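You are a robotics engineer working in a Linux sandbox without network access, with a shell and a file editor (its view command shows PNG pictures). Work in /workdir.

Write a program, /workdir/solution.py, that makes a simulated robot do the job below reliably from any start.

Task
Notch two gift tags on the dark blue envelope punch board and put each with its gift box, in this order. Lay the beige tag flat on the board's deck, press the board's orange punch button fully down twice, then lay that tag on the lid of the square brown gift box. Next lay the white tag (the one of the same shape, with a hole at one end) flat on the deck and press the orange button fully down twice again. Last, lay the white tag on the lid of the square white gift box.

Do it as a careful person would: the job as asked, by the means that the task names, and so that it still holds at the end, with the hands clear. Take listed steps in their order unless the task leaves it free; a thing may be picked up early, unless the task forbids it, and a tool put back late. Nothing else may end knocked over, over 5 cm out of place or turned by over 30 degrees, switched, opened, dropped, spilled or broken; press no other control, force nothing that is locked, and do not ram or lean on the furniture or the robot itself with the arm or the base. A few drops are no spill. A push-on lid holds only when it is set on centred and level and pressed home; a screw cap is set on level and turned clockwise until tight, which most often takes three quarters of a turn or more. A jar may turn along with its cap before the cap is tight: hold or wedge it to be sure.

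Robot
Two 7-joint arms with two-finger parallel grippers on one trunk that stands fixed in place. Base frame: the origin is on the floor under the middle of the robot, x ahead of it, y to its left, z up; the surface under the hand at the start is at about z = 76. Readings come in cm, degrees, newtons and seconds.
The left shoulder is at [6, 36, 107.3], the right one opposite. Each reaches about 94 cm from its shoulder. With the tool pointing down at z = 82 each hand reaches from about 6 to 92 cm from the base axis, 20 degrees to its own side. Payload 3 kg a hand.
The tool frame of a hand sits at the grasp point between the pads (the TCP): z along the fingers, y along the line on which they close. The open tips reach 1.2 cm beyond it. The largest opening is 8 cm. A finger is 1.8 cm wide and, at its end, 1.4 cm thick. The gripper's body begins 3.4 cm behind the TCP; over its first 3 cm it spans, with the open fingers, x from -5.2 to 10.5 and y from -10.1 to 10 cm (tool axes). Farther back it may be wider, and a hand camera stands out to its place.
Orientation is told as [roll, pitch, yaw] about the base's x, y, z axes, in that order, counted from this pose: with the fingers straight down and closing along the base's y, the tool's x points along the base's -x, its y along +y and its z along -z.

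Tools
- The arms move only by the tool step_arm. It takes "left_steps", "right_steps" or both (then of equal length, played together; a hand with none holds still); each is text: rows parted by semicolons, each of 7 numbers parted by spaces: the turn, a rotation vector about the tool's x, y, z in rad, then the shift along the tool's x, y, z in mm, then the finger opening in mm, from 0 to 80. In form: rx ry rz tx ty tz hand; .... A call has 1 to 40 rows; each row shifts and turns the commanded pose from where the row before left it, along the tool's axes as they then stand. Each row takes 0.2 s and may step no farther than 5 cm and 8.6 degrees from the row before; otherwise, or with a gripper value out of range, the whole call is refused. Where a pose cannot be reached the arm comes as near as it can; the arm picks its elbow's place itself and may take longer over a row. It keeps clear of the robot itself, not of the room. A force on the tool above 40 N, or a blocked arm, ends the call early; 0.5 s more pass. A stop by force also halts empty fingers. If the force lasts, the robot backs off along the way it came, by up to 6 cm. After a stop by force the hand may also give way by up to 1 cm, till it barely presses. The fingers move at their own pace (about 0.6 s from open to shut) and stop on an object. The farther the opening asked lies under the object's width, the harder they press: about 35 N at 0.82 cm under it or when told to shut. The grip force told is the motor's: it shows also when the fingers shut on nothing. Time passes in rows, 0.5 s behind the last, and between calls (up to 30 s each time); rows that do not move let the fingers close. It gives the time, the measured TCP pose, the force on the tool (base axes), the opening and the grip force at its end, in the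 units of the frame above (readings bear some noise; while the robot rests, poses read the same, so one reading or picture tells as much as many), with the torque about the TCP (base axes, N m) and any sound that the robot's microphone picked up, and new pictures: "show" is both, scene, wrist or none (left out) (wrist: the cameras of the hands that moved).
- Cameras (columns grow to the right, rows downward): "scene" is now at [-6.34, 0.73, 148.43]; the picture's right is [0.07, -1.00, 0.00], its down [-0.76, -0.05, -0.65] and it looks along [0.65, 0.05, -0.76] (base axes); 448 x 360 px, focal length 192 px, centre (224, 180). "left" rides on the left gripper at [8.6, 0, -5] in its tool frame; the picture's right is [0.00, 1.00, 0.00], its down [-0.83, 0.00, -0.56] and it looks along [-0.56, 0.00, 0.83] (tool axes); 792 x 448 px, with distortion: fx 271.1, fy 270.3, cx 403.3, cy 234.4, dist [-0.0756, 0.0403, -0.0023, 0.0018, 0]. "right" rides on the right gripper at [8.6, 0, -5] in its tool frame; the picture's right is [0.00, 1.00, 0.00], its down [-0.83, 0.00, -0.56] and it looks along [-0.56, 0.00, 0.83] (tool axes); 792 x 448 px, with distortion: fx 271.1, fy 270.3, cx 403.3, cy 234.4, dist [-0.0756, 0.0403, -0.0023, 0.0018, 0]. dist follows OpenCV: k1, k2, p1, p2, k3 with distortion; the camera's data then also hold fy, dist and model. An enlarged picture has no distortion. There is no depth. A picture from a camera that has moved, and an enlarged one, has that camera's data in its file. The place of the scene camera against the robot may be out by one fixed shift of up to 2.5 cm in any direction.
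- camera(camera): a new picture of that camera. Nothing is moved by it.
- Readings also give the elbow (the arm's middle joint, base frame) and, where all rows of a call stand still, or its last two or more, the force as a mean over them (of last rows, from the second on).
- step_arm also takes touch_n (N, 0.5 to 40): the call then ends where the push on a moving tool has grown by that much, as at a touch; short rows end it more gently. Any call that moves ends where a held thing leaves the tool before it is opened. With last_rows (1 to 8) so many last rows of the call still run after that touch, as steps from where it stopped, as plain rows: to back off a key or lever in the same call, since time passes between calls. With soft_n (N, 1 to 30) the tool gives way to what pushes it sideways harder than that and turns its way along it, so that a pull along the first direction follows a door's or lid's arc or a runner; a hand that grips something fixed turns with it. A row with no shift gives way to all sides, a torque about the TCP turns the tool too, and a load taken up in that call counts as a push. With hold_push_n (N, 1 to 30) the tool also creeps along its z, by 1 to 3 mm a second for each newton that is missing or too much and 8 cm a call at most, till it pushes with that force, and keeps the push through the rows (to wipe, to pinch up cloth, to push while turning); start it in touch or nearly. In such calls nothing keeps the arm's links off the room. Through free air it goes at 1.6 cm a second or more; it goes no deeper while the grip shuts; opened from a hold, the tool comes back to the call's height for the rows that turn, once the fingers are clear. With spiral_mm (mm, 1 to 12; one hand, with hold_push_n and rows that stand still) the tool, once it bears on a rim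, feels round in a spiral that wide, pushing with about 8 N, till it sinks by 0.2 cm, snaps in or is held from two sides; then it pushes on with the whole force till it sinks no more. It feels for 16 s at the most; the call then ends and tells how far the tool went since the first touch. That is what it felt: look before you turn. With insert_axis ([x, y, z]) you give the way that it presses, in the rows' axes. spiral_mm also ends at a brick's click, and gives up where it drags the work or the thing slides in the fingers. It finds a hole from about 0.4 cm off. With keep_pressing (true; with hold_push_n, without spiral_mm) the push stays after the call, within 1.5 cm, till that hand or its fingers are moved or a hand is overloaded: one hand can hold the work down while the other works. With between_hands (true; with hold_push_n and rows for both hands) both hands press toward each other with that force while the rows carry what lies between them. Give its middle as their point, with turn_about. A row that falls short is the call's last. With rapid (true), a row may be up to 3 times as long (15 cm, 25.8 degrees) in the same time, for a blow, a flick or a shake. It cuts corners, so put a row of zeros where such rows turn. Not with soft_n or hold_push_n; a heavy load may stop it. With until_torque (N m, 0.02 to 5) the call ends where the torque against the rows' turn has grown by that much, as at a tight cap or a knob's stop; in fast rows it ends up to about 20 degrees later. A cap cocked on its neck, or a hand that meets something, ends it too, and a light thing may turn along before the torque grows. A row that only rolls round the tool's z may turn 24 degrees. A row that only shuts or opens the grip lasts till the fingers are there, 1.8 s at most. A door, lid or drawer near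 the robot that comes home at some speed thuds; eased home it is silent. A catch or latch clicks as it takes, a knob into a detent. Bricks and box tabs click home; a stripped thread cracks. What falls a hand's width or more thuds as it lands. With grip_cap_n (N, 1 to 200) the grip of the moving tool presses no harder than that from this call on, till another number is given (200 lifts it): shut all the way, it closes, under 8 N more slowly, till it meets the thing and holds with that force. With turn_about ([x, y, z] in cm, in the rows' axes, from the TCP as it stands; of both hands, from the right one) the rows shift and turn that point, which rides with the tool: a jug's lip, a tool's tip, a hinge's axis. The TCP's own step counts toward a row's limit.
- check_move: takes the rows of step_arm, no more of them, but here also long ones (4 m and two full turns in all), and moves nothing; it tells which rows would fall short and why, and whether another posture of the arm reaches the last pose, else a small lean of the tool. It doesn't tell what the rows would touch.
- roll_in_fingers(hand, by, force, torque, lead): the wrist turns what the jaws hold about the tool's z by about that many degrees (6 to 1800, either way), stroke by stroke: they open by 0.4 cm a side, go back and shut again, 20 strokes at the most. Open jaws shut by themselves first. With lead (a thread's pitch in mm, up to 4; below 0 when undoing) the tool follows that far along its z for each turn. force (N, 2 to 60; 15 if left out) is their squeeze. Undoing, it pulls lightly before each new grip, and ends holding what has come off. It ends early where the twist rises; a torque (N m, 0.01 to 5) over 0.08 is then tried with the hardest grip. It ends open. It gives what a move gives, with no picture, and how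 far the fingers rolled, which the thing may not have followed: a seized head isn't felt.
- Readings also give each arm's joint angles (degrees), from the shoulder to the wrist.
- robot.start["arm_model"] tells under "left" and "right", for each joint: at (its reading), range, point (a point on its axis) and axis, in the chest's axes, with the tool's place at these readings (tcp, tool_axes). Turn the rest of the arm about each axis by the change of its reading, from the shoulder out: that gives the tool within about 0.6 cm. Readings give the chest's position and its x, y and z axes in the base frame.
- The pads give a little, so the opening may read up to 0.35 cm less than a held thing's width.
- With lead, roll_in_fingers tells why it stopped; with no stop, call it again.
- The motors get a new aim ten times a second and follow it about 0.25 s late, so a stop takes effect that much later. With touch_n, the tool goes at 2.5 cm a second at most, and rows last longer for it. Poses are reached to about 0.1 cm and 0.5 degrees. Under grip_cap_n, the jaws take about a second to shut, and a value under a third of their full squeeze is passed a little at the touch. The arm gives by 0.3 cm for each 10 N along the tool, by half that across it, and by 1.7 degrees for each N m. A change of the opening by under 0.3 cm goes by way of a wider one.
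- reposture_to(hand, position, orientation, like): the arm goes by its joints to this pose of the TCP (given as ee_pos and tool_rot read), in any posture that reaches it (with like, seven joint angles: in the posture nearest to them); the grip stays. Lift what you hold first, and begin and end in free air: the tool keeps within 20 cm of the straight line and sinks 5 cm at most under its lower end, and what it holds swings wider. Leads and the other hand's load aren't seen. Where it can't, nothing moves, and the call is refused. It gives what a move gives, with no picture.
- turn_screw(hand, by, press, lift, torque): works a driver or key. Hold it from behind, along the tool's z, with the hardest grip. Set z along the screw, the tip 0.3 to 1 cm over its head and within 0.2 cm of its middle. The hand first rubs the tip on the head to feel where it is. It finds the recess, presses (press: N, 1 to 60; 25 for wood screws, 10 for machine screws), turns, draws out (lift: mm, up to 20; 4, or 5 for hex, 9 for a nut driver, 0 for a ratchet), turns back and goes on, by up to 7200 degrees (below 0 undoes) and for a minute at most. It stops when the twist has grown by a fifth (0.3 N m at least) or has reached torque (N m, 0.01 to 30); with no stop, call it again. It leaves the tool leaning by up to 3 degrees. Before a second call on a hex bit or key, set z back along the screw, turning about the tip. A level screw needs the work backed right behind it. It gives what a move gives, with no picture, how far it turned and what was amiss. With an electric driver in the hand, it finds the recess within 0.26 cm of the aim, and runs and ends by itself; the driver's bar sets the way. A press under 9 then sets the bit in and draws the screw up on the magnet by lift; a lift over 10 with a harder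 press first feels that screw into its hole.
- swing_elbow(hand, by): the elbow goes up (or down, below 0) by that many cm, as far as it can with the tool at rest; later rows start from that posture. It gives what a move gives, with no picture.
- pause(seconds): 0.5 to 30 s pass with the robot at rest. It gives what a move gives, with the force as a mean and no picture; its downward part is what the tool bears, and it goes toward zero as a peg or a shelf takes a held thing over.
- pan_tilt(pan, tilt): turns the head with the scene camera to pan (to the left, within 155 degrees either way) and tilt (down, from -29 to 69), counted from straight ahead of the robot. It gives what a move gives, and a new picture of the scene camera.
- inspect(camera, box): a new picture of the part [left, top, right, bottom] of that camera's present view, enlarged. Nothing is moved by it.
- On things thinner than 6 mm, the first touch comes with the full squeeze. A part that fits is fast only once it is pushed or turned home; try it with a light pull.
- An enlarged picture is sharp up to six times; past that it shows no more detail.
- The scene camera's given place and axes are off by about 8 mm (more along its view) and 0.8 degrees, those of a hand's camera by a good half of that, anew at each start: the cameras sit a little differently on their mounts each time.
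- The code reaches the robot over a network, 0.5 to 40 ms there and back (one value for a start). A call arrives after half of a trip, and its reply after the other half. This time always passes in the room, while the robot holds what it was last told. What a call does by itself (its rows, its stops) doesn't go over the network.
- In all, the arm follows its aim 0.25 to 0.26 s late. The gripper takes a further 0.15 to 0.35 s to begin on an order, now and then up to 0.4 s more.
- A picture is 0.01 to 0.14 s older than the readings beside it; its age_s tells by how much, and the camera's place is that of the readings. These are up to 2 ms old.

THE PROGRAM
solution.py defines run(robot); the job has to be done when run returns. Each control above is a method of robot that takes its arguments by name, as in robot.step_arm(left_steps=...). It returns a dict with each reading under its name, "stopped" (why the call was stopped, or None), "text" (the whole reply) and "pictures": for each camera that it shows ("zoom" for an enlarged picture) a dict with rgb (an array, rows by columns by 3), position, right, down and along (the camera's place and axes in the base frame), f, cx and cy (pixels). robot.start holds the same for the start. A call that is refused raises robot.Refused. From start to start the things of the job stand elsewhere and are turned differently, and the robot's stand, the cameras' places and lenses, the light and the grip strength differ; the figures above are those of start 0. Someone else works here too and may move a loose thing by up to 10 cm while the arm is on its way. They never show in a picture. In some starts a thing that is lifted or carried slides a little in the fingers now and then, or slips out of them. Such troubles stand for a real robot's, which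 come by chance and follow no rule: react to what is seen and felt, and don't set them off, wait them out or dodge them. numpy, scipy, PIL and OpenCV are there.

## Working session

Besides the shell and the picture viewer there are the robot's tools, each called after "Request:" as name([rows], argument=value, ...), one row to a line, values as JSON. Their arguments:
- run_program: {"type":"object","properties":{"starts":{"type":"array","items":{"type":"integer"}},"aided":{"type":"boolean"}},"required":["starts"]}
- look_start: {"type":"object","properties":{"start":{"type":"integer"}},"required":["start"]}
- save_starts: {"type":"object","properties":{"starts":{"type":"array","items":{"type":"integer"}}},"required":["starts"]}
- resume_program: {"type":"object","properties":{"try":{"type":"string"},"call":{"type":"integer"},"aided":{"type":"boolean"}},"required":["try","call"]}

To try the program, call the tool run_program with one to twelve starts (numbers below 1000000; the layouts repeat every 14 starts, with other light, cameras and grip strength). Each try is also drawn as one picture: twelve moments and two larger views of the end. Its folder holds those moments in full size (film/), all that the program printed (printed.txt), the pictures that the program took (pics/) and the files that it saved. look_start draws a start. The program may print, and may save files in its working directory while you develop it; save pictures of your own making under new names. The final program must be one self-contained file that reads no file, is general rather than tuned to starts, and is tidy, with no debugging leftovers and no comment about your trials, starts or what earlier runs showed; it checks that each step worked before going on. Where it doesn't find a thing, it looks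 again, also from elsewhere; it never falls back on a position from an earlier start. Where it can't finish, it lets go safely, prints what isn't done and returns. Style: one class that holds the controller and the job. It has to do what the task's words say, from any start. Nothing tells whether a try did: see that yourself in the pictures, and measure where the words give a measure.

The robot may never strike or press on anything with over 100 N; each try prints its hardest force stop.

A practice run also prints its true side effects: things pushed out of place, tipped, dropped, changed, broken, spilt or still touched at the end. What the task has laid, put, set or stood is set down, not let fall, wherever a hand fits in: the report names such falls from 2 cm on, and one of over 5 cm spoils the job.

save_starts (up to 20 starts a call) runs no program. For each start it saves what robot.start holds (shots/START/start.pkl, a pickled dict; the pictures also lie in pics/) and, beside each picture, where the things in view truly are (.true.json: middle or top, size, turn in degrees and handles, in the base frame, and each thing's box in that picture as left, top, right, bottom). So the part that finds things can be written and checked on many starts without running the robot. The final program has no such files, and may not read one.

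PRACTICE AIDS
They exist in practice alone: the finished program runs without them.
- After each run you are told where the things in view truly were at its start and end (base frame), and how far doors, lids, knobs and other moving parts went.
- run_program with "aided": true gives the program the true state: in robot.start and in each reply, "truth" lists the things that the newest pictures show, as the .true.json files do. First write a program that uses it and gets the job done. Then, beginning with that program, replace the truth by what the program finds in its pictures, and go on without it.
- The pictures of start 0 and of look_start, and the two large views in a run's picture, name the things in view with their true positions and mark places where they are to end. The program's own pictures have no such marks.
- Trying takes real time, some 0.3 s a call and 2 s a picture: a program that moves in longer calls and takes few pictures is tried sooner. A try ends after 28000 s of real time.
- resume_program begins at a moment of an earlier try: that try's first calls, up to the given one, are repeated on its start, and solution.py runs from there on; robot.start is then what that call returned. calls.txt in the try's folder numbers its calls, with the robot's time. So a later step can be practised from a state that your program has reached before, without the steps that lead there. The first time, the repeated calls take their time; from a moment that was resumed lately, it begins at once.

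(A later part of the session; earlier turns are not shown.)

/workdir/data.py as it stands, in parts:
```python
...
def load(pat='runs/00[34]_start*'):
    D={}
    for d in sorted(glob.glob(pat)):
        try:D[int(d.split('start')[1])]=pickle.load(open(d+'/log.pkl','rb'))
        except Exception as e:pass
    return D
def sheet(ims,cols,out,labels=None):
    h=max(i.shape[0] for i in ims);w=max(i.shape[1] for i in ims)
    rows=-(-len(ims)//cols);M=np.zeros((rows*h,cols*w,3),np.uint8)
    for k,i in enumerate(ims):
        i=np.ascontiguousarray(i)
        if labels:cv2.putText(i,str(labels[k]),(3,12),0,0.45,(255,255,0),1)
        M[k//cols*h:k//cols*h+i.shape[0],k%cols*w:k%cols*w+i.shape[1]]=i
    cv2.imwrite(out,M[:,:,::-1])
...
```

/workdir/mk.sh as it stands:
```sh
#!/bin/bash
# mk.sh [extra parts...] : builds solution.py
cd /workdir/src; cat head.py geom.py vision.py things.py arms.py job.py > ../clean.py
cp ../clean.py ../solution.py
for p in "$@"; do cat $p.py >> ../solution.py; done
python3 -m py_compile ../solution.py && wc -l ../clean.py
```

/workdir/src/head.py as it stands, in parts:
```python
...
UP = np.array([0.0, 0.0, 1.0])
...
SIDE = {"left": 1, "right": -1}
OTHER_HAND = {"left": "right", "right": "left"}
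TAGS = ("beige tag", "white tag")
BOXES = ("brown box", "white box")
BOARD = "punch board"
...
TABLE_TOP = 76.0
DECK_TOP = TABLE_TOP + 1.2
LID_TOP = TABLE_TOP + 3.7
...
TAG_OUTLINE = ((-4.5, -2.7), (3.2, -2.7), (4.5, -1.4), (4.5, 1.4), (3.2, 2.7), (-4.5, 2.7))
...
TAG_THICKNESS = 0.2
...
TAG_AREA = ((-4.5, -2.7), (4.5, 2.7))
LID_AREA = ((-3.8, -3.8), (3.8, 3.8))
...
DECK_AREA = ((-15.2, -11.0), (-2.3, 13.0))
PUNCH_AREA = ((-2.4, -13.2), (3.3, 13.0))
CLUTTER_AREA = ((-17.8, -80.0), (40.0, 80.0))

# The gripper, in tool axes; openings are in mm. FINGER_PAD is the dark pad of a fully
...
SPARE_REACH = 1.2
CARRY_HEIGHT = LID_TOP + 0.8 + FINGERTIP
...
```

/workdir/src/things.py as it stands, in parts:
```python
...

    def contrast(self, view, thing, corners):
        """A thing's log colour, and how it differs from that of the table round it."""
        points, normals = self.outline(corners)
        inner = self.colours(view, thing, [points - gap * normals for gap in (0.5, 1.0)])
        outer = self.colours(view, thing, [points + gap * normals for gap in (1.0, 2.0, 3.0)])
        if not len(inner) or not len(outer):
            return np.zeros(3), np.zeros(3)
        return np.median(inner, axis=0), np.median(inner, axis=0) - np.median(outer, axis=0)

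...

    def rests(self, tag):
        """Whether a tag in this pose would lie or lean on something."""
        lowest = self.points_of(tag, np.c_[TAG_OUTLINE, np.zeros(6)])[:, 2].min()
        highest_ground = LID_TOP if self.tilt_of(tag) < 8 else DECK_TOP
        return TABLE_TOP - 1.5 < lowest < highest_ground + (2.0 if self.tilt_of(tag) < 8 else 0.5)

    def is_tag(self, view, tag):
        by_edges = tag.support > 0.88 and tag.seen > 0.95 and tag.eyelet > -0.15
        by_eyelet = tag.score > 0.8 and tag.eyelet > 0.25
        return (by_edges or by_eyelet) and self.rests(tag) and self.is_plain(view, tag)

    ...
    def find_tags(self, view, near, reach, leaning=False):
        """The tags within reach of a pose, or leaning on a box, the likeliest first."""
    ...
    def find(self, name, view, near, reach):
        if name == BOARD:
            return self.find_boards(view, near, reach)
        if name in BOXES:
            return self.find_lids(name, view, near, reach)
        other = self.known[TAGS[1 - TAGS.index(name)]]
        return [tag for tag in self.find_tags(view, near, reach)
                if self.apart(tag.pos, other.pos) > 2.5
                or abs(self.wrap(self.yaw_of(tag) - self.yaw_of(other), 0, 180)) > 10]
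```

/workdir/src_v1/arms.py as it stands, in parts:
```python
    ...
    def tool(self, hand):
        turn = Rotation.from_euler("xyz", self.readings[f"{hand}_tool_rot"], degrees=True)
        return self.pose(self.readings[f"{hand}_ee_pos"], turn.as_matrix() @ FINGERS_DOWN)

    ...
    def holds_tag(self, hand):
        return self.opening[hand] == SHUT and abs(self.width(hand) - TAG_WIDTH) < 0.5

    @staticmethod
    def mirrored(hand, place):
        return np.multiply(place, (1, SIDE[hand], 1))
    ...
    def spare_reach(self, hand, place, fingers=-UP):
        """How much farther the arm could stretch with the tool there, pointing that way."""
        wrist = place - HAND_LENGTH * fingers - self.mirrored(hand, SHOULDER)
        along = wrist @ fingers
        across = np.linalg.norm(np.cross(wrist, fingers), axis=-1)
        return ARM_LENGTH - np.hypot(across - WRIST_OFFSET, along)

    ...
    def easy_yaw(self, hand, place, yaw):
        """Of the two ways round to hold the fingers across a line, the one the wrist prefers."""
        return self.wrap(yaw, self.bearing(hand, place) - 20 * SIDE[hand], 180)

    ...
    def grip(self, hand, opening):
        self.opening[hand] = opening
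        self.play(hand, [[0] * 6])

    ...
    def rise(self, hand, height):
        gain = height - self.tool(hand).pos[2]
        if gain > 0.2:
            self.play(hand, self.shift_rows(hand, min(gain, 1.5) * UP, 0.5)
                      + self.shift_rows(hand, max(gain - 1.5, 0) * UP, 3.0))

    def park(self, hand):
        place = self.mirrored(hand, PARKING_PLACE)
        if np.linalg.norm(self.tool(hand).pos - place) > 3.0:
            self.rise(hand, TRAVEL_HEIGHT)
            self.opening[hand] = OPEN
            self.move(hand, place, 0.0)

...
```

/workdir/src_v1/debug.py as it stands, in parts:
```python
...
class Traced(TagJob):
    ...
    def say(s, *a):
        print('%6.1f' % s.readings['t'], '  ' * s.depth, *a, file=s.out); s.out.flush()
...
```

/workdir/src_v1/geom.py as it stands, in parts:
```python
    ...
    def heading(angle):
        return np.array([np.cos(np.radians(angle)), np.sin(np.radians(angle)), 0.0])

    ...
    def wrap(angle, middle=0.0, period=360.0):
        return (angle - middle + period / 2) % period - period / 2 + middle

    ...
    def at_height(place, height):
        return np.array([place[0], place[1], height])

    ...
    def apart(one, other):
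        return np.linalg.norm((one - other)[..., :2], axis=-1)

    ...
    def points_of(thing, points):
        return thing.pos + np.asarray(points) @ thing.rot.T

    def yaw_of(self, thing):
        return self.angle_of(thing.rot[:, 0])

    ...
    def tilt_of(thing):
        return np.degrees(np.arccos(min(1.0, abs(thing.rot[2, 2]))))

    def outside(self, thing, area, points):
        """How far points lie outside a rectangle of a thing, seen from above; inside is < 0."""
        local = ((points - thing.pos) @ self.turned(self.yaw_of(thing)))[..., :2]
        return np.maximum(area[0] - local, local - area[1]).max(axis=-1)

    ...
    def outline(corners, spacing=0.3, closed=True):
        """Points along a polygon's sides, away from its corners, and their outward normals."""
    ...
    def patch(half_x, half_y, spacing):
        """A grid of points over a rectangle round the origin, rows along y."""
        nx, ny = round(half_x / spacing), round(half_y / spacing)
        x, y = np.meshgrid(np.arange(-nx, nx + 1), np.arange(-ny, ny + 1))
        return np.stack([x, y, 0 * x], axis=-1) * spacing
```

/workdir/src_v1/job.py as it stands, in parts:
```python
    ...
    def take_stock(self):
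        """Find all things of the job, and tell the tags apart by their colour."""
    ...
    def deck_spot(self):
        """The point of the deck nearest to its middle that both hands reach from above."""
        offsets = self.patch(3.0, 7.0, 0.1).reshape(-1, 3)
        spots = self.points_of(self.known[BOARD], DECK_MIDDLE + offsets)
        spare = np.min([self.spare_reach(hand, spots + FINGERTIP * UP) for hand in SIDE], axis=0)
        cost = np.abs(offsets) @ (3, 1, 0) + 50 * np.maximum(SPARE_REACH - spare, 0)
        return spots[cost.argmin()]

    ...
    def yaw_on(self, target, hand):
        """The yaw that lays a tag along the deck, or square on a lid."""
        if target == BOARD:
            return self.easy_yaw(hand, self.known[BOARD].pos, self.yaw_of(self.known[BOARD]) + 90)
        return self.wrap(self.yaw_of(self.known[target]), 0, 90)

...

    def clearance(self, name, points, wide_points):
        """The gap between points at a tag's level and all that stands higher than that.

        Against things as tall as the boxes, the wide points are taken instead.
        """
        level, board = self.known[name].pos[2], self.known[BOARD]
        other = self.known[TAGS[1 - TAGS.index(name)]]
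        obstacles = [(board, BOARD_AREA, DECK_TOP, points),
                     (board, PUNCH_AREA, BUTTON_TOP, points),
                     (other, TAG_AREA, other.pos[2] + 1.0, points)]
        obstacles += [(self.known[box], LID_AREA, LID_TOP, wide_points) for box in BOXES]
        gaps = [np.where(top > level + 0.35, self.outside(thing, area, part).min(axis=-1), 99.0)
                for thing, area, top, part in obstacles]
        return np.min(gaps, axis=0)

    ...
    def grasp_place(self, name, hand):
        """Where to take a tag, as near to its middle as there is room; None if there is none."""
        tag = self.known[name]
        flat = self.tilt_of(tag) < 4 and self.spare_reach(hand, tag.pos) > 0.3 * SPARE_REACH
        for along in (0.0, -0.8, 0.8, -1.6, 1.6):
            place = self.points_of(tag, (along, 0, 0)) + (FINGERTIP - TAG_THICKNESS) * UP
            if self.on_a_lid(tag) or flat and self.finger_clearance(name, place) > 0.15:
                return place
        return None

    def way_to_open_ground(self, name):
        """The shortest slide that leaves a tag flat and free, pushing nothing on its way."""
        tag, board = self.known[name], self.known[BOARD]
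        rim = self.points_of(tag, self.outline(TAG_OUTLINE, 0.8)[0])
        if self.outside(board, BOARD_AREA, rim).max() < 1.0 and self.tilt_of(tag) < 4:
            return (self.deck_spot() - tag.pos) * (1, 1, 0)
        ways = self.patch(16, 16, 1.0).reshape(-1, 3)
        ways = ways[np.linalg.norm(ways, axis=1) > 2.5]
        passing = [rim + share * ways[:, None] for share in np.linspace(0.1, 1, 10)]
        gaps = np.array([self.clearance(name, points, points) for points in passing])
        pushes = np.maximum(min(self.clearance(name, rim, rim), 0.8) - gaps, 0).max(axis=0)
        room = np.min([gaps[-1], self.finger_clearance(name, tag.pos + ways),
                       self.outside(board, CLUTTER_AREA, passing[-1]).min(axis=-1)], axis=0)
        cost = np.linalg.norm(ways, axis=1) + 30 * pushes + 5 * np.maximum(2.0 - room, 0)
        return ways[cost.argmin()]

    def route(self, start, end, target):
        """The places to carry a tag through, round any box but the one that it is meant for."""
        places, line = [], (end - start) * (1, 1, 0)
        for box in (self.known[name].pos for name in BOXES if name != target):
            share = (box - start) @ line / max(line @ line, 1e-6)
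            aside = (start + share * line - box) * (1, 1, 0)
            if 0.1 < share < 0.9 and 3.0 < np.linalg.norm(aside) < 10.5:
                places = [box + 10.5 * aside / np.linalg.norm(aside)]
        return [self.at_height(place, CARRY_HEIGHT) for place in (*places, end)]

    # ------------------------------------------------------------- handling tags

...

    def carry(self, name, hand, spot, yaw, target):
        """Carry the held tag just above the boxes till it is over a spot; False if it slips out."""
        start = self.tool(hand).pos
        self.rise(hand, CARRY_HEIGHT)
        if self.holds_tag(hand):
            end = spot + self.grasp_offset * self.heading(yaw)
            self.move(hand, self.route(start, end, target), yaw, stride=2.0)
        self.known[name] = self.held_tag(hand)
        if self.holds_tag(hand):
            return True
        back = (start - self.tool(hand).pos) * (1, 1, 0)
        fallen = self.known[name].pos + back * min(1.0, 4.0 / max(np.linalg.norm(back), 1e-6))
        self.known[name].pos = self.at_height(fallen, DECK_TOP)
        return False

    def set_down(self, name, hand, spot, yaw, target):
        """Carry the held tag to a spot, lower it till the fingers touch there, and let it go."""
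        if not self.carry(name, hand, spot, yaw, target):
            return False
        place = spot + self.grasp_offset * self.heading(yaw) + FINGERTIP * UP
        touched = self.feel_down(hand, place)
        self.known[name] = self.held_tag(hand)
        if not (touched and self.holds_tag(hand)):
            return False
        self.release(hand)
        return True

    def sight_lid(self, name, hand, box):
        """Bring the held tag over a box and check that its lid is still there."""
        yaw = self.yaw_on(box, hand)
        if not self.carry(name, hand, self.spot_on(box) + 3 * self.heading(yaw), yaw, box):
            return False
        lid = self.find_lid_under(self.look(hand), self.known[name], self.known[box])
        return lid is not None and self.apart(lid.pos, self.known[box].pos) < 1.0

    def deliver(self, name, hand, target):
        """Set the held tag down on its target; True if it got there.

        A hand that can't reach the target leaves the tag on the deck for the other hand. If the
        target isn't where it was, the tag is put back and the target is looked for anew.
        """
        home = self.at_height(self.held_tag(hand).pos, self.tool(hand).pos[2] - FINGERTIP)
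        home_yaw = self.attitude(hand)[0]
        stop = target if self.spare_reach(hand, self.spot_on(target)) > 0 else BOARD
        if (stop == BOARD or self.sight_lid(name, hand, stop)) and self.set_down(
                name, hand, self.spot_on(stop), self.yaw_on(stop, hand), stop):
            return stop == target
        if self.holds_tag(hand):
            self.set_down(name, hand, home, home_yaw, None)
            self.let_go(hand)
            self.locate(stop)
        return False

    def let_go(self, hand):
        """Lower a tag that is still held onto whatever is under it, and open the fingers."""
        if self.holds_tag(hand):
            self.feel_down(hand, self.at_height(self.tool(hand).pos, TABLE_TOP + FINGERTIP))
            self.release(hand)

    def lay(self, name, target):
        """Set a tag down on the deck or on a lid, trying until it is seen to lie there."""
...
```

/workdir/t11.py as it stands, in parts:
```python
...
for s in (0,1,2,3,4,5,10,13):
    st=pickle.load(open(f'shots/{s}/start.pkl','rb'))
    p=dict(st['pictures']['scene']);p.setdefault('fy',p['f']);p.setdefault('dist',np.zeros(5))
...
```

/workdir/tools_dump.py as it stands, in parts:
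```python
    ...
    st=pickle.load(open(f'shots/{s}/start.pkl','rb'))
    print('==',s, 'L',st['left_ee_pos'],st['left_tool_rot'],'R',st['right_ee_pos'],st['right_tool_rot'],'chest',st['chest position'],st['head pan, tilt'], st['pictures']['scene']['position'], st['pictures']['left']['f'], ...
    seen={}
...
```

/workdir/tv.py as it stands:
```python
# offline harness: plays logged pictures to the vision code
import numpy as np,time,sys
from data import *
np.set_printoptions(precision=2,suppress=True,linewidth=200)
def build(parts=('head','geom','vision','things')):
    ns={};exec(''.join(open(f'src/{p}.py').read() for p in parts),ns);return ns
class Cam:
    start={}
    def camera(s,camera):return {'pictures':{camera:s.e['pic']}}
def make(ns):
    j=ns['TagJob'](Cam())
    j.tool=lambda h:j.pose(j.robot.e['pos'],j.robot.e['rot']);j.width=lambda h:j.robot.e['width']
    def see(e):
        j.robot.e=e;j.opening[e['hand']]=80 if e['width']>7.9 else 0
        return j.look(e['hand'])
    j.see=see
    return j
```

```bash
cd /workdir && cat > ed.py <<'E'
def sub(f,a,b):
    f='/workdir/src/'+f+'.py'
    s=open(f).read(); assert s.count(a)==1,(f,a,s.count(a)); open(f,'w').write(s.replace(a,b))
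def between(f,a,b,new):
    f='/workdir/src/'+f+'.py'
    s=open(f).read();assert s.count(a)==1,(a,s.count(a));i=s.index(a);k=s.index(b,i) if b else len(s);open(f,'w').write(s[:i]+new+s[k:])
E
python3 - <<'E'
from ed import *
between('things','    def rests(','    def is_tag(','''    def rests(self, tag):
        """Whether a tag in this pose has anything to lie on: when tilted, a low surface."""
        lowest = self.rim_of(tag)[:, 2].min()
        return TABLE_TOP - 1.5 < lowest < (LID_TOP + 2.0 if self.tilt_of(tag) < 8 else DECK_TOP + 0.8)

''')
between('things','        other = self.known[TAGS[1 - TAGS.index(name)]]',None,'''        other = self.other_tag(name)
        for leaning in (False, True):
            tags = [tag for tag in self.find_tags(view, near, reach, leaning)
                    if self.apart(tag.pos, other.pos) > 2.5
                    or abs(self.wrap(self.yaw_of(tag) - self.yaw_of(other), 0, 180)) > 10]
            if tags and tags[0].support > 0.85:
                break
        return tags

''')
sub('things','''    def contrast(self''','''    def rim_of(self, tag):
        return self.points_of(tag, self.outline(TAG_OUTLINE, 0.6)[0])

    def other_tag(self, name):
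        return self.known[TAGS[1 - TAGS.index(name)]]

    def contrast(self''')
between('job','''    @staticmethod
    def on_a_lid''','    def clearance(','''    def gap_to_boxes(self, points):
        return np.minimum(*(self.outside(self.known[box], LID_AREA, points) for box in BOXES))

    def on_a_lid(self, tag):
        return tag.pos[2] > LID_TOP - 0.7 and self.gap_to_boxes(tag.pos) < 0.3

    def lies_on(self, name, target):
        tag, thing = self.known[name], self.known[target]
        if target in BOXES:
            return self.on_a_lid(tag) and self.apart(tag.pos, thing.pos) < 1.5
        return (self.tilt_of(tag) < 4 and abs(tag.pos[2] - TAG_THICKNESS - DECK_TOP) < 0.7
                and self.outside(thing, DECK_AREA, self.rim_of(tag)).max() < 0.3)

''')
sub('job','''        level, board = self.known[name].pos[2], self.known[BOARD]
        other = self.known[TAGS[1 - TAGS.index(name)]]
''','''        level, board, other = self.known[name].pos[2], self.known[BOARD], self.other_tag(name)
''')
sub('job','''        flat = self.tilt_of(tag) < 4 and self.spare_reach(hand, tag.pos) > 0.3 * SPARE_REACH
''','''        free = (self.tilt_of(tag) < 4 and self.gap_to_boxes(self.rim_of(tag)).min() > 0.2
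                and self.spare_reach(hand, tag.pos) > 0.3 * SPARE_REACH)
''')
sub('job','or flat and self.finger','or free and self.finger')
sub('job','''        rim = self.points_of(tag, self.outline(TAG_OUTLINE, 0.8)[0])
''','''        rim = self.rim_of(tag)
''')
between('job','    def route(','    # ------------------------------------------------------------- handling','''    def crowding(self, name, places):
        """How hard it would be to take a tag up again from each of these places; 0 is easy."""
        board = self.known[BOARD]
        clutter = np.maximum(self.outside(board, CLUTTER_AREA, places),
                             11.0 - self.outside(board, LANE_AREA, places))
        other = self.outside(self.other_tag(name), TAG_AREA, places)
        return (6 * np.clip((7.5 - self.gap_to_boxes(places)) / 3, 0, 1)
                + 6 * np.clip((7.5 - clutter) / 3, 0, 1) + 2 * np.clip((6.0 - other) / 3, 0, 1))

    def route(self, name, start, end):
        """The places to carry a tag through: a short way that keeps to open ground."""
        grid = self.points_of(self.known[BOARD], self.patch(16, 40, 4.0).reshape(-1, 3) - (26, 0, 0))
        stops = np.vstack([start, end, grid])
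        shares = np.linspace(0.02, 0.98, 25)[:, None, None, None]
        crowding = self.crowding(name, stops[:, None] + shares * (stops - stops[:, None]))
        legs = self.apart(stops[:, None], stops) * (1 + crowding.mean(axis=0))
        first, second = np.unravel_index((legs[0][:, None] + legs + legs[1]).argmin(), legs.shape)
        return [self.at_height(stops[index], CARRY_HEIGHT) for index in (first, second, 1)]

''')
sub('head','CLUTTER_AREA = ((-17.8, -80.0), (40.0, 80.0))','CLUTTER_AREA = ((-17.8, -80.0), (40.0, 80.0))\nLANE_AREA = ((-80.0, -2.0), (0.0, 8.0))')
sub('job','def carry(self, name, hand, spot, yaw, target):','def carry(self, name, hand, spot, yaw):')
sub('job','self.route(start, end, target), yaw, stride=2.0','self.route(name, start, end), yaw, stride=2.5')
sub('job','def set_down(self, name, hand, spot, yaw, target):','def set_down(self, name, hand, spot, yaw):')
sub('job','self.carry(name, hand, spot, yaw, target)','self.carry(name, hand, spot, yaw)')
sub('job','3 * self.heading(yaw), yaw, box)','2 * self.heading(yaw), yaw)')
sub('job','self.yaw_on(stop, hand), stop):','self.yaw_on(stop, hand)):')
sub('job','home, home_yaw, None)','home, home_yaw)')
E
cat > t13.py <<'E'
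from tv import *
import matplotlib;matplotlib.use('Agg')
ns=build(('head','geom','vision','things','arms','job'));j=make(ns)
L=pickle.load(open('runs/006_start10/log.pkl','rb'))
import matplotlib.pyplot as plt
fig,ax=plt.subplots(1,3,figsize=(15,5))
for a,i,name,legs in zip(ax,(5,8,18),('beige tag','beige tag','white tag'),('tb','b','w')):
    j.known=L[i]['known'];K=j.known
    g=j.patch(22,40,0.5)+(62,-5,0)
    a.pcolormesh(-g[...,1],g[...,0],j.crowding(name,g));a.set_aspect(1)
    d=j.deck_spot()
    for st,en in [(K[name].pos,d)]+[(np.array([x,y,76.]),d) for x,y in((48,-27),(48,25),(47,-14))] if legs=='tb' else [(d,K['brown box' if legs=='b' else 'white box'].pos+(2,0,0)),(np.array([50,-3,76.]),K['brown box' if legs=='b' else 'white box'].pos+(2,0,0))]:
        t0=time.time();r=np.vstack([st,j.route(name,st,en)]);print(r[:,:2].round().tolist(),round(time.time()-t0,2));a.plot(-r[:,1],r[:,0],'r.-')
plt.tight_layout();plt.savefig('v/a.png',dpi=80)
E
python3 t13.py
```

```text
Traceback (most recent call last):
  File "/workdir/t13.py", line 2, in <module>
    import matplotlib;matplotlib.use('Agg')
    ^^^^^^^^^^^^^^^^^
ModuleNotFoundError: No module named 'matplotlib'
```

```bash
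cd /workdir && cat > t13.py <<'E'
from tv import *
ns=build(('head','geom','vision','things','arms','job'));j=make(ns)
L=pickle.load(open('runs/006_start10/log.pkl','rb'))
ims=[]
for i,name,legs in zip((5,8,18),('beige tag','beige tag','white tag'),('tb','b','w')):
    j.known=L[i]['known'];K=j.known
    y,x=np.meshgrid(np.arange(35,-45,-0.2),np.arange(90,35,-0.2));g=np.stack([x,y,0*x],-1)
    im=np.dstack([(255-j.crowding(name,g)*16).clip(0,255).astype(np.uint8)]*3).copy()
    px=lambda p:np.c_[(35-p[:,1])*5,(90-p[:,0])*5].astype(np.int32)
    for n,o in (('brown box','LID'),('white box','LID'),('punch board','BOARD')):
        cv2.polylines(im,[px(j.points_of(K[n],np.c_[ns[o+'_OUTLINE'],np.zeros(4)]))],True,(0,0,255))
    d=j.deck_spot()
    for st,en in [(K[name].pos,d)]+[(np.array([x,y,76.]),d) for x,y in((48,-27),(48,25),(47,-14))] if legs=='tb' else [(d,K['brown box' if legs=='b' else 'white box'].pos+(2,0,0)),(np.array([50,-3,76.]),K['brown box' if legs=='b' else 'white box'].pos+(2,0,0))]:
        t0=time.time();r=np.vstack([st,j.route(name,st,en)]);print(r[:,:2].round().tolist(),round(time.time()-t0,2));cv2.polylines(im,[px(r)],False,(255,0,0))
    ims.append(im)
sheet(ims,3,'v/a.png')
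E
python3 t13.py
```

```text
[[66.0, 3.0], [66.0, 3.0], [66.0, 3.0], [76.0, -0.0]] 0.97
[[48.0, -27.0], [48.0, -5.0], [52.0, -1.0], [76.0, -0.0]] 0.76
[[48.0, 25.0], [56.0, 15.0], [72.0, 3.0], [76.0, -0.0]] 0.8
[[47.0, -14.0], [48.0, -5.0], [52.0, -1.0], [76.0, -0.0]] 0.83
[[76.0, -0.0], [61.0, -2.0], [62.0, -14.0], [62.0, -14.0]] 0.84
[[50.0, -3.0], [61.0, -2.0], [62.0, -14.0], [62.0, -14.0]] 0.78
[[76.0, -0.0], [49.0, -2.0], [45.0, -22.0], [62.0, -27.0]] 0.83
[[50.0, -3.0], [45.0, -10.0], [49.0, -26.0], [62.0, -27.0]] 0.76
```

View /workdir/v/a.png

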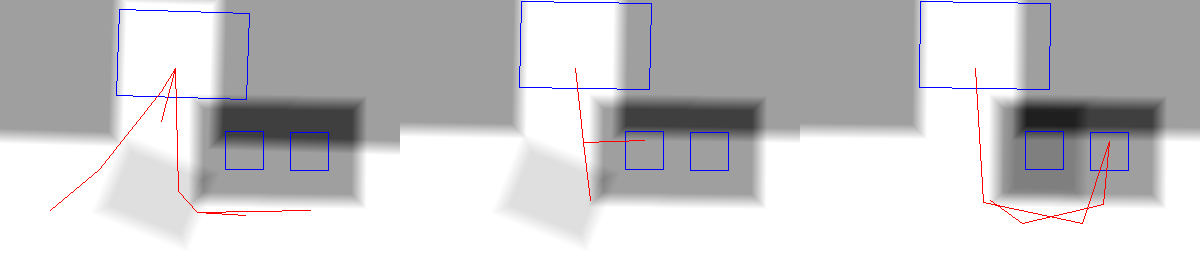

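```bash
cd /workdir && python3 - <<'E'
from ed import *
between('job','    def crowding(','    def route(','''    def crowding(self, name, places):
        """How hard it would be to take a tag up again from each of these places; 0 is easy."""
        board = self.known[BOARD]
        by_boxes = 7.5 - self.gap_to_boxes(places)
        by_tag = 6.0 - self.outside(self.other_tag(name), TAG_AREA, places)
        by_clutter = np.minimum(7.5 - self.outside(board, CLUTTER_AREA, places),
                                self.outside(board, LANE_TO_DECK, places))
        return 2 * np.clip(by_boxes, 0, 3) + 2 * np.clip(by_clutter, 0, 3) + np.clip(by_tag, 0, 2)

''')
sub('head','LANE_AREA = ((-80.0, -2.0), (0.0, 8.0))','LANE_TO_DECK = ((-80.0, -5.5), (0.0, 11.5))')
sub('job','''        self.rise(hand, CARRY_HEIGHT)
        if self.holds_tag(hand):
            end = spot + self.grasp_offset * self.heading(yaw)
            self.move(hand, self.route(name, start, end), yaw, stride=2.5)
''','''        route = self.route(name, start, spot + self.grasp_offset * self.heading(yaw))
        self.rise(hand, CARRY_HEIGHT)
        if self.holds_tag(hand):
            self.move(hand, route, yaw, stride=2.5)
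''')
import pickle
ids={tuple(pickle.load(open(f'shots/{s}/start.pkl','rb'))['left_ee_pos']):s for s in range(14)}
open('src/ids.py','w').write('IDS = %r\n'%{tuple(round(float(x)) for x in k):v for k,v in ids.items()})
E
cat src/ids.py
cat > src/drops.py <<'E'
class Dropper(Traced):
    def move(s, hand, places, yaw, lean=np.zeros(3), stride=4.0):
        if s.drop and s.holds_tag(hand):
            ref, dx, dy, dyaw = s.drop; s.drop = None
            t = s.known[ref]
            at = s.points_of(t, (dx, dy, 0)) if ref == BOARD else t.pos + (dx, dy, 0)
            route = s.route('beige tag', s.tool(hand).pos, at)
            yaw = s.easy_yaw(hand, at, dyaw) if abs(dyaw) > 45 else dyaw
            super().move(hand, route, yaw, stride=3)
            if s.holds_tag(hand):
                s.say('INJECT', ref, dx, dy, dyaw); s.grip(hand, 66)
                on = (t.pos - at) * (1, 1, 0); on /= np.linalg.norm(on) + 1e-6
                return super().move(hand, s.tool(hand).pos + 4 * on + 0.5 * UP, yaw)
            return False
        return super().move(hand, places, yaw, lean, stride)
    def do(s):
        s.drop = None
        me = min(IDS, key=lambda k: np.linalg.norm(np.subtract(k, s.robot.start['left_ee_pos'])))
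        s.take_stock()
        for case in CASES[IDS[me]]:
            s.drop = case; s.notes = []; t0 = s.readings['t']; n0 = len(s.log)
            try: s.lay('beige tag', case[0] if case[0] in BOXES else BOARD); res = 'ok'
            except RuntimeError as e: res = str(e)
            tr = [(t['centre'], t['yaw'], t['tilt']) for e in s.log[n0:] for t in e['truth'] if t['name'] == 'chipboard tag' and t['tilt'] > 1]
            print(case, res, 'looks', n0, len(s.log), '%.0fs' % (s.readings['t'] - t0), tr[:1], s.notes)
            if res != 'ok': break
        s.notes = []
        for hand in SIDE: s.let_go(hand); s.park(hand)
Tester = Dropper
E
cat > src/cases.py <<'E'
W, B, O = 'white box', 'brown box', 'white tag'
CASES = {0: [(W, -5.5, 0, 0), (W, -7.5, 0, 0), (W, -4.3, 0.5, 10), (B, 0, 4.5, 0)],
         1: [(BOARD, -15.2, 1, 90), (BOARD, -16.5, 1, 90), (BOARD, -15.5, 1, 45), (BOARD, -18.5, 1, 90), (O, 2, 1, 30)],
         2: [(B, 0, 6.0, 0), (B, 0, 7.5, 20), (B, 0, 3.0, 10), (B, 1, 5.2, -20)]}
E
./mk.sh debug ids cases drops debug_run
```

```text
IDS = {(60, 32, 100): 0, (54, 28, 107): 1, (54, 32, 103): 2, (63, 25, 107): 3, (65, 18, 107): 4, (51, 14, 102): 5, (66, 19, 99): 6, (53, 21, 102): 7, (56, 24, 108): 8, (64, 16, 99): 9, (66, 22, 101): 10, (53, 22, 108): 11, (59, 15, 105): 12, (63, 25, 99): 13}
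967 ../clean.py
```

Request:
run_program(starts=[0,1,2], aided=true)

```text
start 0: the program ran to its end; ended at 426 s after 159 calls; force stops 0; side effects: gift tag doesn't lie flat; picture: runs/007_start0/film.png
truly, at the start (base frame, cm): chipboard tag middle [54.1, 9.9, 76.1], turned 116.0 degrees; punch board deck top [74.0, 0.3, 77.2], turned -90.0 degrees; orange punch button middle [82.5, -1.7, 79.1], slid to -0.0 (shut 0.0, open 0.8); brown gift box lid top [55.0, -14.0, 79.7], turned -90.0 degrees; chipboard tag middle [55.1, 22.4, 76.1], turned -168.0 degrees; white gift box lid top [55.0, -27.0, 79.7], turned -90.0 degrees; card square middle [70.4, 33.5, 76.3]; gift box lid middle [55.0, -27.0, 78.9], turned -90.0 degrees; gift box middle [55.0, -27.0, 77.7], turned -90.0 degrees; craft mat middle [78.1, 31.5, 76.1], turned -86.0 degrees; gift box lid middle [55.0, -14.0, 78.9], turned -90.0 degrees; circle punch lever middle [69.7, -32.6, 80.2], turned to -0.0 degrees (shut 0.0, open 7.0); gift box middle [55.0, -14.0, 77.7], turned -90.0 degrees; ruler middle [79.0, 45.5, 76.1], turned 2.0 degrees; card square middle [84.4, 35.1, 76.3]; kitchen scale tare button middle [66.8, 57.9, 77.9], slid to -0.0 (shut 0.0, open 0.2)
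truly, at the end (base frame, cm): chipboard tag middle [48.7, -26.9, 78.2], turned 0.0 degrees; punch board deck top [74.0, 0.3, 77.2], turned -90.0 degrees; orange punch button middle [82.5, -1.7, 79.1], slid to -0.0 (shut 0.0, open 0.8); brown gift box lid top [55.0, -14.0, 79.7], turned -90.0 degrees; chipboard tag middle [55.1, 22.4, 76.1], turned -168.0 degrees; white gift box lid top [55.6, -27.0, 79.7], turned -90.0 degrees; gift box lid middle [55.6, -27.0, 78.9], turned -90.0 degrees; gift box middle [55.5, -27.0, 77.7], turned -90.0 degrees; card square middle [50.0, 55.0, 76.0]; gift box lid middle [55.0, -14.0, 78.9], turned -90.0 degrees; gift box middle [55.0, -14.0, 77.7], turned -90.0 degrees; circle punch lever middle [69.7, -32.6, 80.2], turned to -0.0 degrees (shut 0.0, open 7.0); heart punch lever middle [70.4, -43.5, 80.3], turned to -0.0 degrees (shut 0.0, open 7.0); card square middle [70.4, 33.5, 76.3]; circle punch middle [70.3, -32.5, 77.5], turned -86.0 degrees; heart punch middle [70.8, -43.5, 77.5], turned -95.0 degrees
truly, parts that move: orange punch button slides from 0 (shut) to 8 (open) mm: -0 at the start, -0 to -0 on the way, -0 at the end; circle punch lever turns from 0 (shut) to 7 (open) degrees: -0 at the start, -0 to -0 on the way, -0 at the end; kitchen scale tare button slides from 0 (shut) to 2 (open) mm: -0 at the start, -0 to -0 on the way, -0 at the end; heart punch lever turns from 0 (shut) to 7 (open) degrees: -0 at the start, -0 to -0 on the way, -0 at the end; flower embosser lever turns from 0 (shut) to 7 (open) degrees: -0 at the start, -0 to -0 on the way, -0 at the end
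('white box', -5.5, 0, 0) the beige tag could not be laid on the white box looks 4 36 408s [([49.1, -26.8, 78.5], 0.0, 33)] ['46 no-sight_lid', '53 slide_free', '72 slide_free', '100 slide_free', '121 slide_free', '148 slide_free', '177 slide_free', '206 slide_free', '232 slide_free', '260 slide_free', '288 slide_free', '309 slide_free', '338 slide_free', '367 slide_free', '388 slide_free', '408 slide_free']
t 426.4 looks 36 []

start 1: the program ran to its end; ended at 660 s after 240 calls; force stops 0; side effects: none; picture: runs/007_start1/film.png
truly, at the start (base frame, cm): chipboard tag middle [42.7, 6.6, 76.1], turned -31.0 degrees; punch board deck top [69.0, 0.3, 77.2], turned -90.0 degrees; orange punch button middle [77.5, -1.7, 79.1], slid to -0.0 (shut 0.0, open 0.8); brown gift box lid top [50.0, -14.0, 79.7], turned -90.0 degrees; chipboard tag middle [52.0, 30.2, 76.1], turned 107.0 degrees; white gift box lid top [50.0, -27.0, 79.7], turned -90.0 degrees; gift box lid middle [50.0, -14.0, 78.9], turned -90.0 degrees; circle punch lever middle [64.7, -32.6, 80.2], turned to -0.0 degrees (shut 0.0, open 7.0); gift box lid middle [50.0, -27.0, 78.9], turned -90.0 degrees; gift box middle [50.0, -14.0, 77.7], turned -90.0 degrees; gift box middle [50.0, -27.0, 77.7], turned -90.0 degrees; scoring tool middle [74.7, -17.9, 76.7], turned 13.0 degrees; circle punch middle [65.4, -32.5, 77.5], turned -86.0 degrees; envelope punch board middle [71.6, -1.8, 77.5], turned -90.0 degrees; heart punch lever middle [65.4, -43.4, 80.3], turned to -0.0 degrees (shut 0.0, open 7.0); card square middle [65.4, 33.6, 76.3]
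truly, at the end (base frame, cm): chipboard tag middle [53.6, 28.9, 76.3], turned -148.0 degrees; punch board deck top [68.8, 0.5, 77.2], turned -90.0 degrees; orange punch button middle [77.3, -1.5, 79.1], slid to -0.0 (shut 0.0, open 0.8); brown gift box lid top [50.0, -14.0, 79.7], turned -90.0 degrees; chipboard tag middle [52.0, 30.2, 76.1], turned 107.0 degrees; white gift box lid top [50.0, -27.0, 79.7], turned -90.0 degrees; gift box lid middle [50.0, -27.0, 78.9], turned -90.0 degrees; gift box middle [50.0, -27.0, 77.7], turned -90.0 degrees; card square middle [45.0, 55.0, 76.0]; circle punch lever middle [64.7, -32.6, 80.2], turned to -0.0 degrees (shut 0.0, open 7.0); gift box lid middle [50.0, -14.0, 78.9], turned -90.0 degrees; heart punch lever middle [65.4, -43.4, 80.3], turned to -0.0 degrees (shut 0.0, open 7.0); gift box middle [50.0, -14.0, 77.7], turned -90.0 degrees; card square middle [65.4, 33.6, 76.3]; circle punch middle [65.4, -32.5, 77.5], turned -86.0 degrees; heart punch middle [65.9, -43.5, 77.5], turned -95.0 degrees
truly, parts that move: orange punch button slides from 0 (shut) to 8 (open) mm: -0 at the start, -0 to -0 on the way, -0 at the end; circle punch lever turns from 0 (shut) to 7 (open) degrees: -0 at the start, -0 to -0 on the way, -0 at the end; heart punch lever turns from 0 (shut) to 7 (open) degrees: -0 at the start, -0 to -0 on the way, -0 at the end; kitchen scale tare button slides from 0 (shut) to 2 (open) mm: -0 at the start, -0 to -0 on the way, -0 at the end; flower embosser lever turns from 0 (shut) to 7 (open) degrees: -0 at the start, -0 to -0 on the way, -0 at the end
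('punch board', -15.2, 1, 90) ok looks 4 11 102s [([61.6, -0.9, 77.0], -90.0, 20)] ['47 no-set_down', '54 slide_free']
('punch board', -16.5, 1, 90) ok looks 11 24 171s [([60.8, -0.9, 77.0], -90.0, 19)] ['142 no-set_down', '149 slide_free', '174 slide_free', '201 slide_free', '233 slide_free']
('punch board', -15.5, 1, 45) ok looks 24 30 57s [] ['314 no-set_down']
('punch board', -18.5, 1, 90) ok looks 30 40 124s [([58.7, -0.7, 76.3], -90.0, 5)] ['371 no-set_down', '384 slide_free', '422 no-pick_up', '423 slide_free']
('white tag', 2, 1, 30) the beige tag was not found looks 40 51 174s [] ['495 right hand out of reach, approached as far as the ', '497 no-set_down', '505 no-find', '517 no-find', '536 no-find', '554 no-find', '574 no-find', '592 no-find', '609 no-find', '625 no-find', '645 no-find']
t 660.3 looks 51 []

start 2: the program ran to its end; ended at 396 s after 175 calls; force stops 0; side effects: none; picture: runs/007_start2/film.png
truly, at the start (base frame, cm): chipboard tag middle [56.5, 12.5, 76.1], turned 67.0 degrees; punch board deck top [79.0, 5.3, 77.2], turned -90.0 degrees; brown gift box lid top [60.0, -9.0, 79.7], turned -90.0 degrees; chipboard tag middle [56.8, 22.5, 76.1], turned 173.0 degrees; white gift box lid top [60.0, -22.0, 79.7], turned -90.0 degrees; gift box lid middle [60.0, -22.0, 78.9], turned -90.0 degrees; gift box lid middle [60.0, -9.0, 78.9], turned -90.0 degrees; gift box middle [60.0, -22.0, 77.7], turned -90.0 degrees; gift box middle [60.0, -9.0, 77.7], turned -90.0 degrees; circle punch lever middle [74.7, -27.6, 80.2], turned to -0.0 degrees (shut 0.0, open 7.0); circle punch middle [75.3, -27.5, 77.5], turned -86.0 degrees; card square middle [75.4, 38.5, 76.3]; heart punch lever middle [75.4, -38.5, 80.3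], turned to -0.0 degrees (shut 0.0, open 7.0); scoring tool middle [84.7, -13.0, 76.7], turned 13.0 degrees; card square middle [55.0, 60.0, 76.0]; heart punch middle [75.8, -38.5, 77.5], turned -95.0 degrees
truly, at the end (base frame, cm): chipboard tag middle [60.1, -9.2, 79.8], turned -180.0 degrees; punch board deck top [79.0, 5.3, 77.2], turned -90.0 degrees; brown gift box lid top [60.0, -9.2, 79.7], turned -90.0 degrees; chipboard tag middle [56.8, 22.5, 76.1], turned 173.0 degrees; white gift box lid top [60.0, -22.0, 79.7], turned -90.0 degrees; gift box lid middle [60.0, -22.0, 78.9], turned -90.0 degrees; gift box middle [60.0, -22.0, 77.7], turned -90.0 degrees; card square middle [55.0, 60.0, 76.0]; gift box lid middle [60.0, -9.2, 78.9], turned -90.0 degrees; heart punch lever middle [75.4, -38.5, 80.3], turned to -0.0 degrees (shut 0.0, open 7.0)
truly, parts that move: circle punch lever turns from 0 (shut) to 7 (open) degrees: -0 at the start, -0 to -0 on the way, -0 at the end; heart punch lever turns from 0 (shut) to 7 (open) degrees: -0 at the start, -0 to -0 on the way, -0 at the end; orange punch button slides from 0 (shut) to 8 (open) mm: -0 at the start, -0 to -0 on the way, -0 at the end; flower embosser lever turns from 0 (shut) to 7 (open) degrees: -0 at the start, -0 to -0 on the way, -0 at the end; green ink pad lid turns from 0 (shut) to 180 (open) degrees: -0 at the start, -0 to -0 on the way, -0 at the end
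('brown box', 0, 6.0, 0) ok looks 5 12 90s [] ['49 no-sight_lid', '57 slide_free']
('brown box', 0, 7.5, 20) ok looks 12 20 99s [] ['134 no-sight_lid', '150 slide_free']
('brown box', 0, 3.0, 10) ok looks 20 26 51s [] ['233 no-sight_lid']
('brown box', 1, 5.2, -20) ok looks 26 35 128s [] ['283 no-sight_lid', '298 slide_free', '333 slide_free']
t 395.8 looks 35 []
```

```bash
cd /workdir; n=$(grep -n INJECT runs/007_start0/trace.txt | head -1 | cut -d: -f1); sed -n "$n,$((n+62))p" runs/007_start0/trace.txt | cut -c1-230
```

```text
  43.4        INJECT white box -5.5 0 0
  44.8        . r 1 [49.15, -26.88, 81.77] [-0.1, 0.0, -0.2] F [0.1, 0.8, -0.8] w 6.6   
  45.7        . r 2 [53.24, -26.84, 82.3] [-0.1, 0.0, -0.2] F [0.4, 0.3, -0.5] w 6.6   
  45.7      => sight_lid False
  45.7    => deliver False
  45.7    locate beige tag [ 54.76 -26.95  79.7 ]
  47.2      . r 5 [53.09, -26.88, 87.92] [-0.1, 0.0, -0.2] F [0.8, -0.8, 0.4] w 6.6   
  48.7      . r 2 [53.49, -22.88, 91.35] [0.3, -0.1, 0.2] F [0.4, -0.8, 0.4] w 7.95   
  48.7      LOOK 6 [([49.1, -26.8, 78.5], 0.0, 33), ([55.1, 22.4, 76.1], -168.0, 0)]
  48.7      find beige tag view <[ 53.39 -22.84  77.2 ] y-0 t0 > 14.00
  48.7      => find [<[ 49.03 -26.72  78.49] y-1 t33 sup0.91 see1.00 eye0.54>]
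  52.6      . r 2 [48.99, -26.67, 92.45] [-0.1, -0.3, -0.7] F [0.6, 0.5, -0.8] w 7.95   
  52.6      LOOK 7 [([49.1, -26.8, 78.5], 0.0, 33), ([55.1, 22.4, 76.1], -168.0, 0)]
  52.6      find beige tag view <[ 49.03 -26.72  78.49] y-1 t33 sup0.91 see1.00 eye0.54> 14.00
  52.6      => find [<[ 49.05 -26.81  78.49] y-0 t32 sup0.85 see1.00 eye0.35>]
  52.6    grasp_place beige tag right
  52.6    slide_free beige tag
  52.6      way_to_open_ground beige tag
  52.6      => way_to_open_ground [-4.  0.  0.]
  57.0      . r 1 [46.68, -26.54, 92.16] [-0.2, 0.1, -3.5] F [-0.6, -0.2, -0.3] w 0.01   
  58.2      . r 3 [46.58, -26.44, 81.78] [0.1, 0.2, -3.0] F [0.1, -0.5, 0.0] w 0.01   
  62.5      . r 32 [46.75, -26.47, 78.81] [0.2, 0.1, -3.0] F [0.2, 1.1, 0.0] w 0.01 {'touch_n': 2}  the force on the tool changed by as much as was a 
  65.8      . r 14 [42.64, -26.32, 77.38] [0.2, 0.1, -3.0] F [-0.2, -0.3, 0.0] w 0.01 {'hold_push_n': 3}  
  67.7      . r 7 [42.61, -26.36, 88.1] [0.2, 0.0, -3.1] F [-1.0, 0.5, 0.2] w 0.01   
  67.7    locate beige tag [ 54.76 -26.95  79.7 ]
  68.9      . r 1 [45.16, -26.79, 89.87] [0.2, 0.1, -0.2] F [-0.5, -1.0, -0.3] w 8.0   
  68.9      LOOK 8 [([49.2, -26.8, 78.4], 0.0, 32), ([55.1, 22.4, 76.1], -168.0, 0)]
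  68.9      find beige tag view <[ 45.05 -26.81  76.  ] y0 t0 > 14.00
  68.9      => find [<[ 49.05 -26.82  78.52] y-1 t30 sup0.87 see1.00 eye0.61>]
  72.5      . r 2 [49.02, -26.86, 92.55] [-0.4, 0.1, -0.7] F [-0.4, 0.0, -0.2] w 8.0   
  72.5      LOOK 9 [([49.2, -26.8, 78.4], 0.0, 32), ([55.1, 22.4, 76.1], -168.0, 0)]
  72.5      find beige tag view <[ 49.05 -26.82  78.52] y-1 t30 sup0.87 see1.00 eye0.61> 14.00
  72.5      => find [<[ 49.07 -26.8   78.49] y-1 t30 sup0.84 see1.00 eye0.36>]
  72.5    grasp_place beige tag right
  72.5    slide_free beige tag
  72.5      way_to_open_ground beige tag
  72.5      => way_to_open_ground [-4.  0.  0.]
  84.7      . r 1 [46.68, -27.23, 92.29] [0.3, -0.2, 2.0] F [0.3, -0.4, -0.2] w 0.0   
  85.8      . r 3 [46.62, -27.27, 81.7] [-0.3, 0.2, 1.9] F [-0.4, -0.5, 1.2] w 0.0   
  90.3      . r 31 [46.6, -27.24, 78.72] [-0.3, 0.1, 1.9] F [-0.6, 0.0, 0.2] w 0.0 {'touch_n': 2}  the force on the tool changed by as much as was a 
  93.6      . r 14 [42.48, -27.25, 77.31] [-0.3, 0.1, 1.9] F [-0.5, -0.9, -0.2] w 0.0 {'hold_push_n': 3}  
  95.5      . r 7 [42.58, -27.28, 88.09] [-0.2, 0.0, 1.9] F [0.5, 1.0, 0.1] w 0.0   
  95.5    locate beige tag [ 54.76 -26.95  79.7 ]
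  96.7      . r 1 [45.02, -26.83, 89.92] [0.1, 0.1, 0.0] F [1.0, 0.6, 0.5] w 7.98   
  96.7      LOOK 10 [([49.1, -26.8, 78.4], 0.0, 31), ([55.1, 22.4, 76.1], -168.0, 0)]
  96.7      find beige tag view <[ 45.07 -26.8   76.  ] y0 t0 > 14.00
  96.7      => find [<[ 48.99 -26.84  78.56] y-1 t29 sup0.88 see1.00 eye0.55>]
 100.3      . r 2 [49.08, -26.71, 92.62] [0.1, 0.1, -0.4] F [0.3, 0.0, 0.0] w 7.98   
 100.3      LOOK 11 [([49.1, -26.8, 78.4], 0.0, 31), ([55.1, 22.4, 76.1], -168.0, 0)]
 100.3      find beige tag view <[ 48.99 -26.84  78.56] y-1 t29 sup0.88 see1.00 eye0.55> 14.00
 100.3      => find [<[ 49.05 -26.76  78.5 ] y-1 t32 sup0.86 see1.00 eye0.49>]
 100.3    grasp_place beige tag right
 100.3    slide_free beige tag
 100.3      way_to_open_ground beige tag
 100.3      => way_to_open_ground [-4.  0.  0.]
 105.0      . r 1 [46.63, -26.74, 92.22] [0.1, 0.1, -2.5] F [-0.6, 0.3, -0.3] w 0.0   
 106.1      . r 3 [46.66, -26.7, 81.69] [-0.5, -0.1, -2.6] F [0.6, 0.0, 0.1] w 0.0   
 110.5      . r 32 [46.73, -26.44, 78.8] [-0.4, -0.1, -2.6] F [-0.1, -0.1, 0.5] w 0.0 {'touch_n': 2}  the force on the tool changed by as much as was a 
 113.9      . r 14 [42.63, -26.41, 77.38] [-0.4, -0.1, -2.5] F [0.0, 0.1, 0.0] w 0.0 {'hold_push_n': 3}  
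 115.8      . r 7 [42.5, -26.43, 87.88] [-0.4, -0.1, -2.6] F [0.8, -0.1, -0.4] w 0.0   
 115.8    locate beige tag [ 54.76 -26.95  79.7 ]
 117.0      . r 1 [45.12, -26.8, 90.1] [0.3, -0.1, 0.2] F [-0.2, 0.3, -0.2] w 7.99   
 117.0      LOOK 12 [([49.1, -26.8, 78.4], 0.0, 31), ([55.1, 22.4, 76.1], -168.0, 0)]
```

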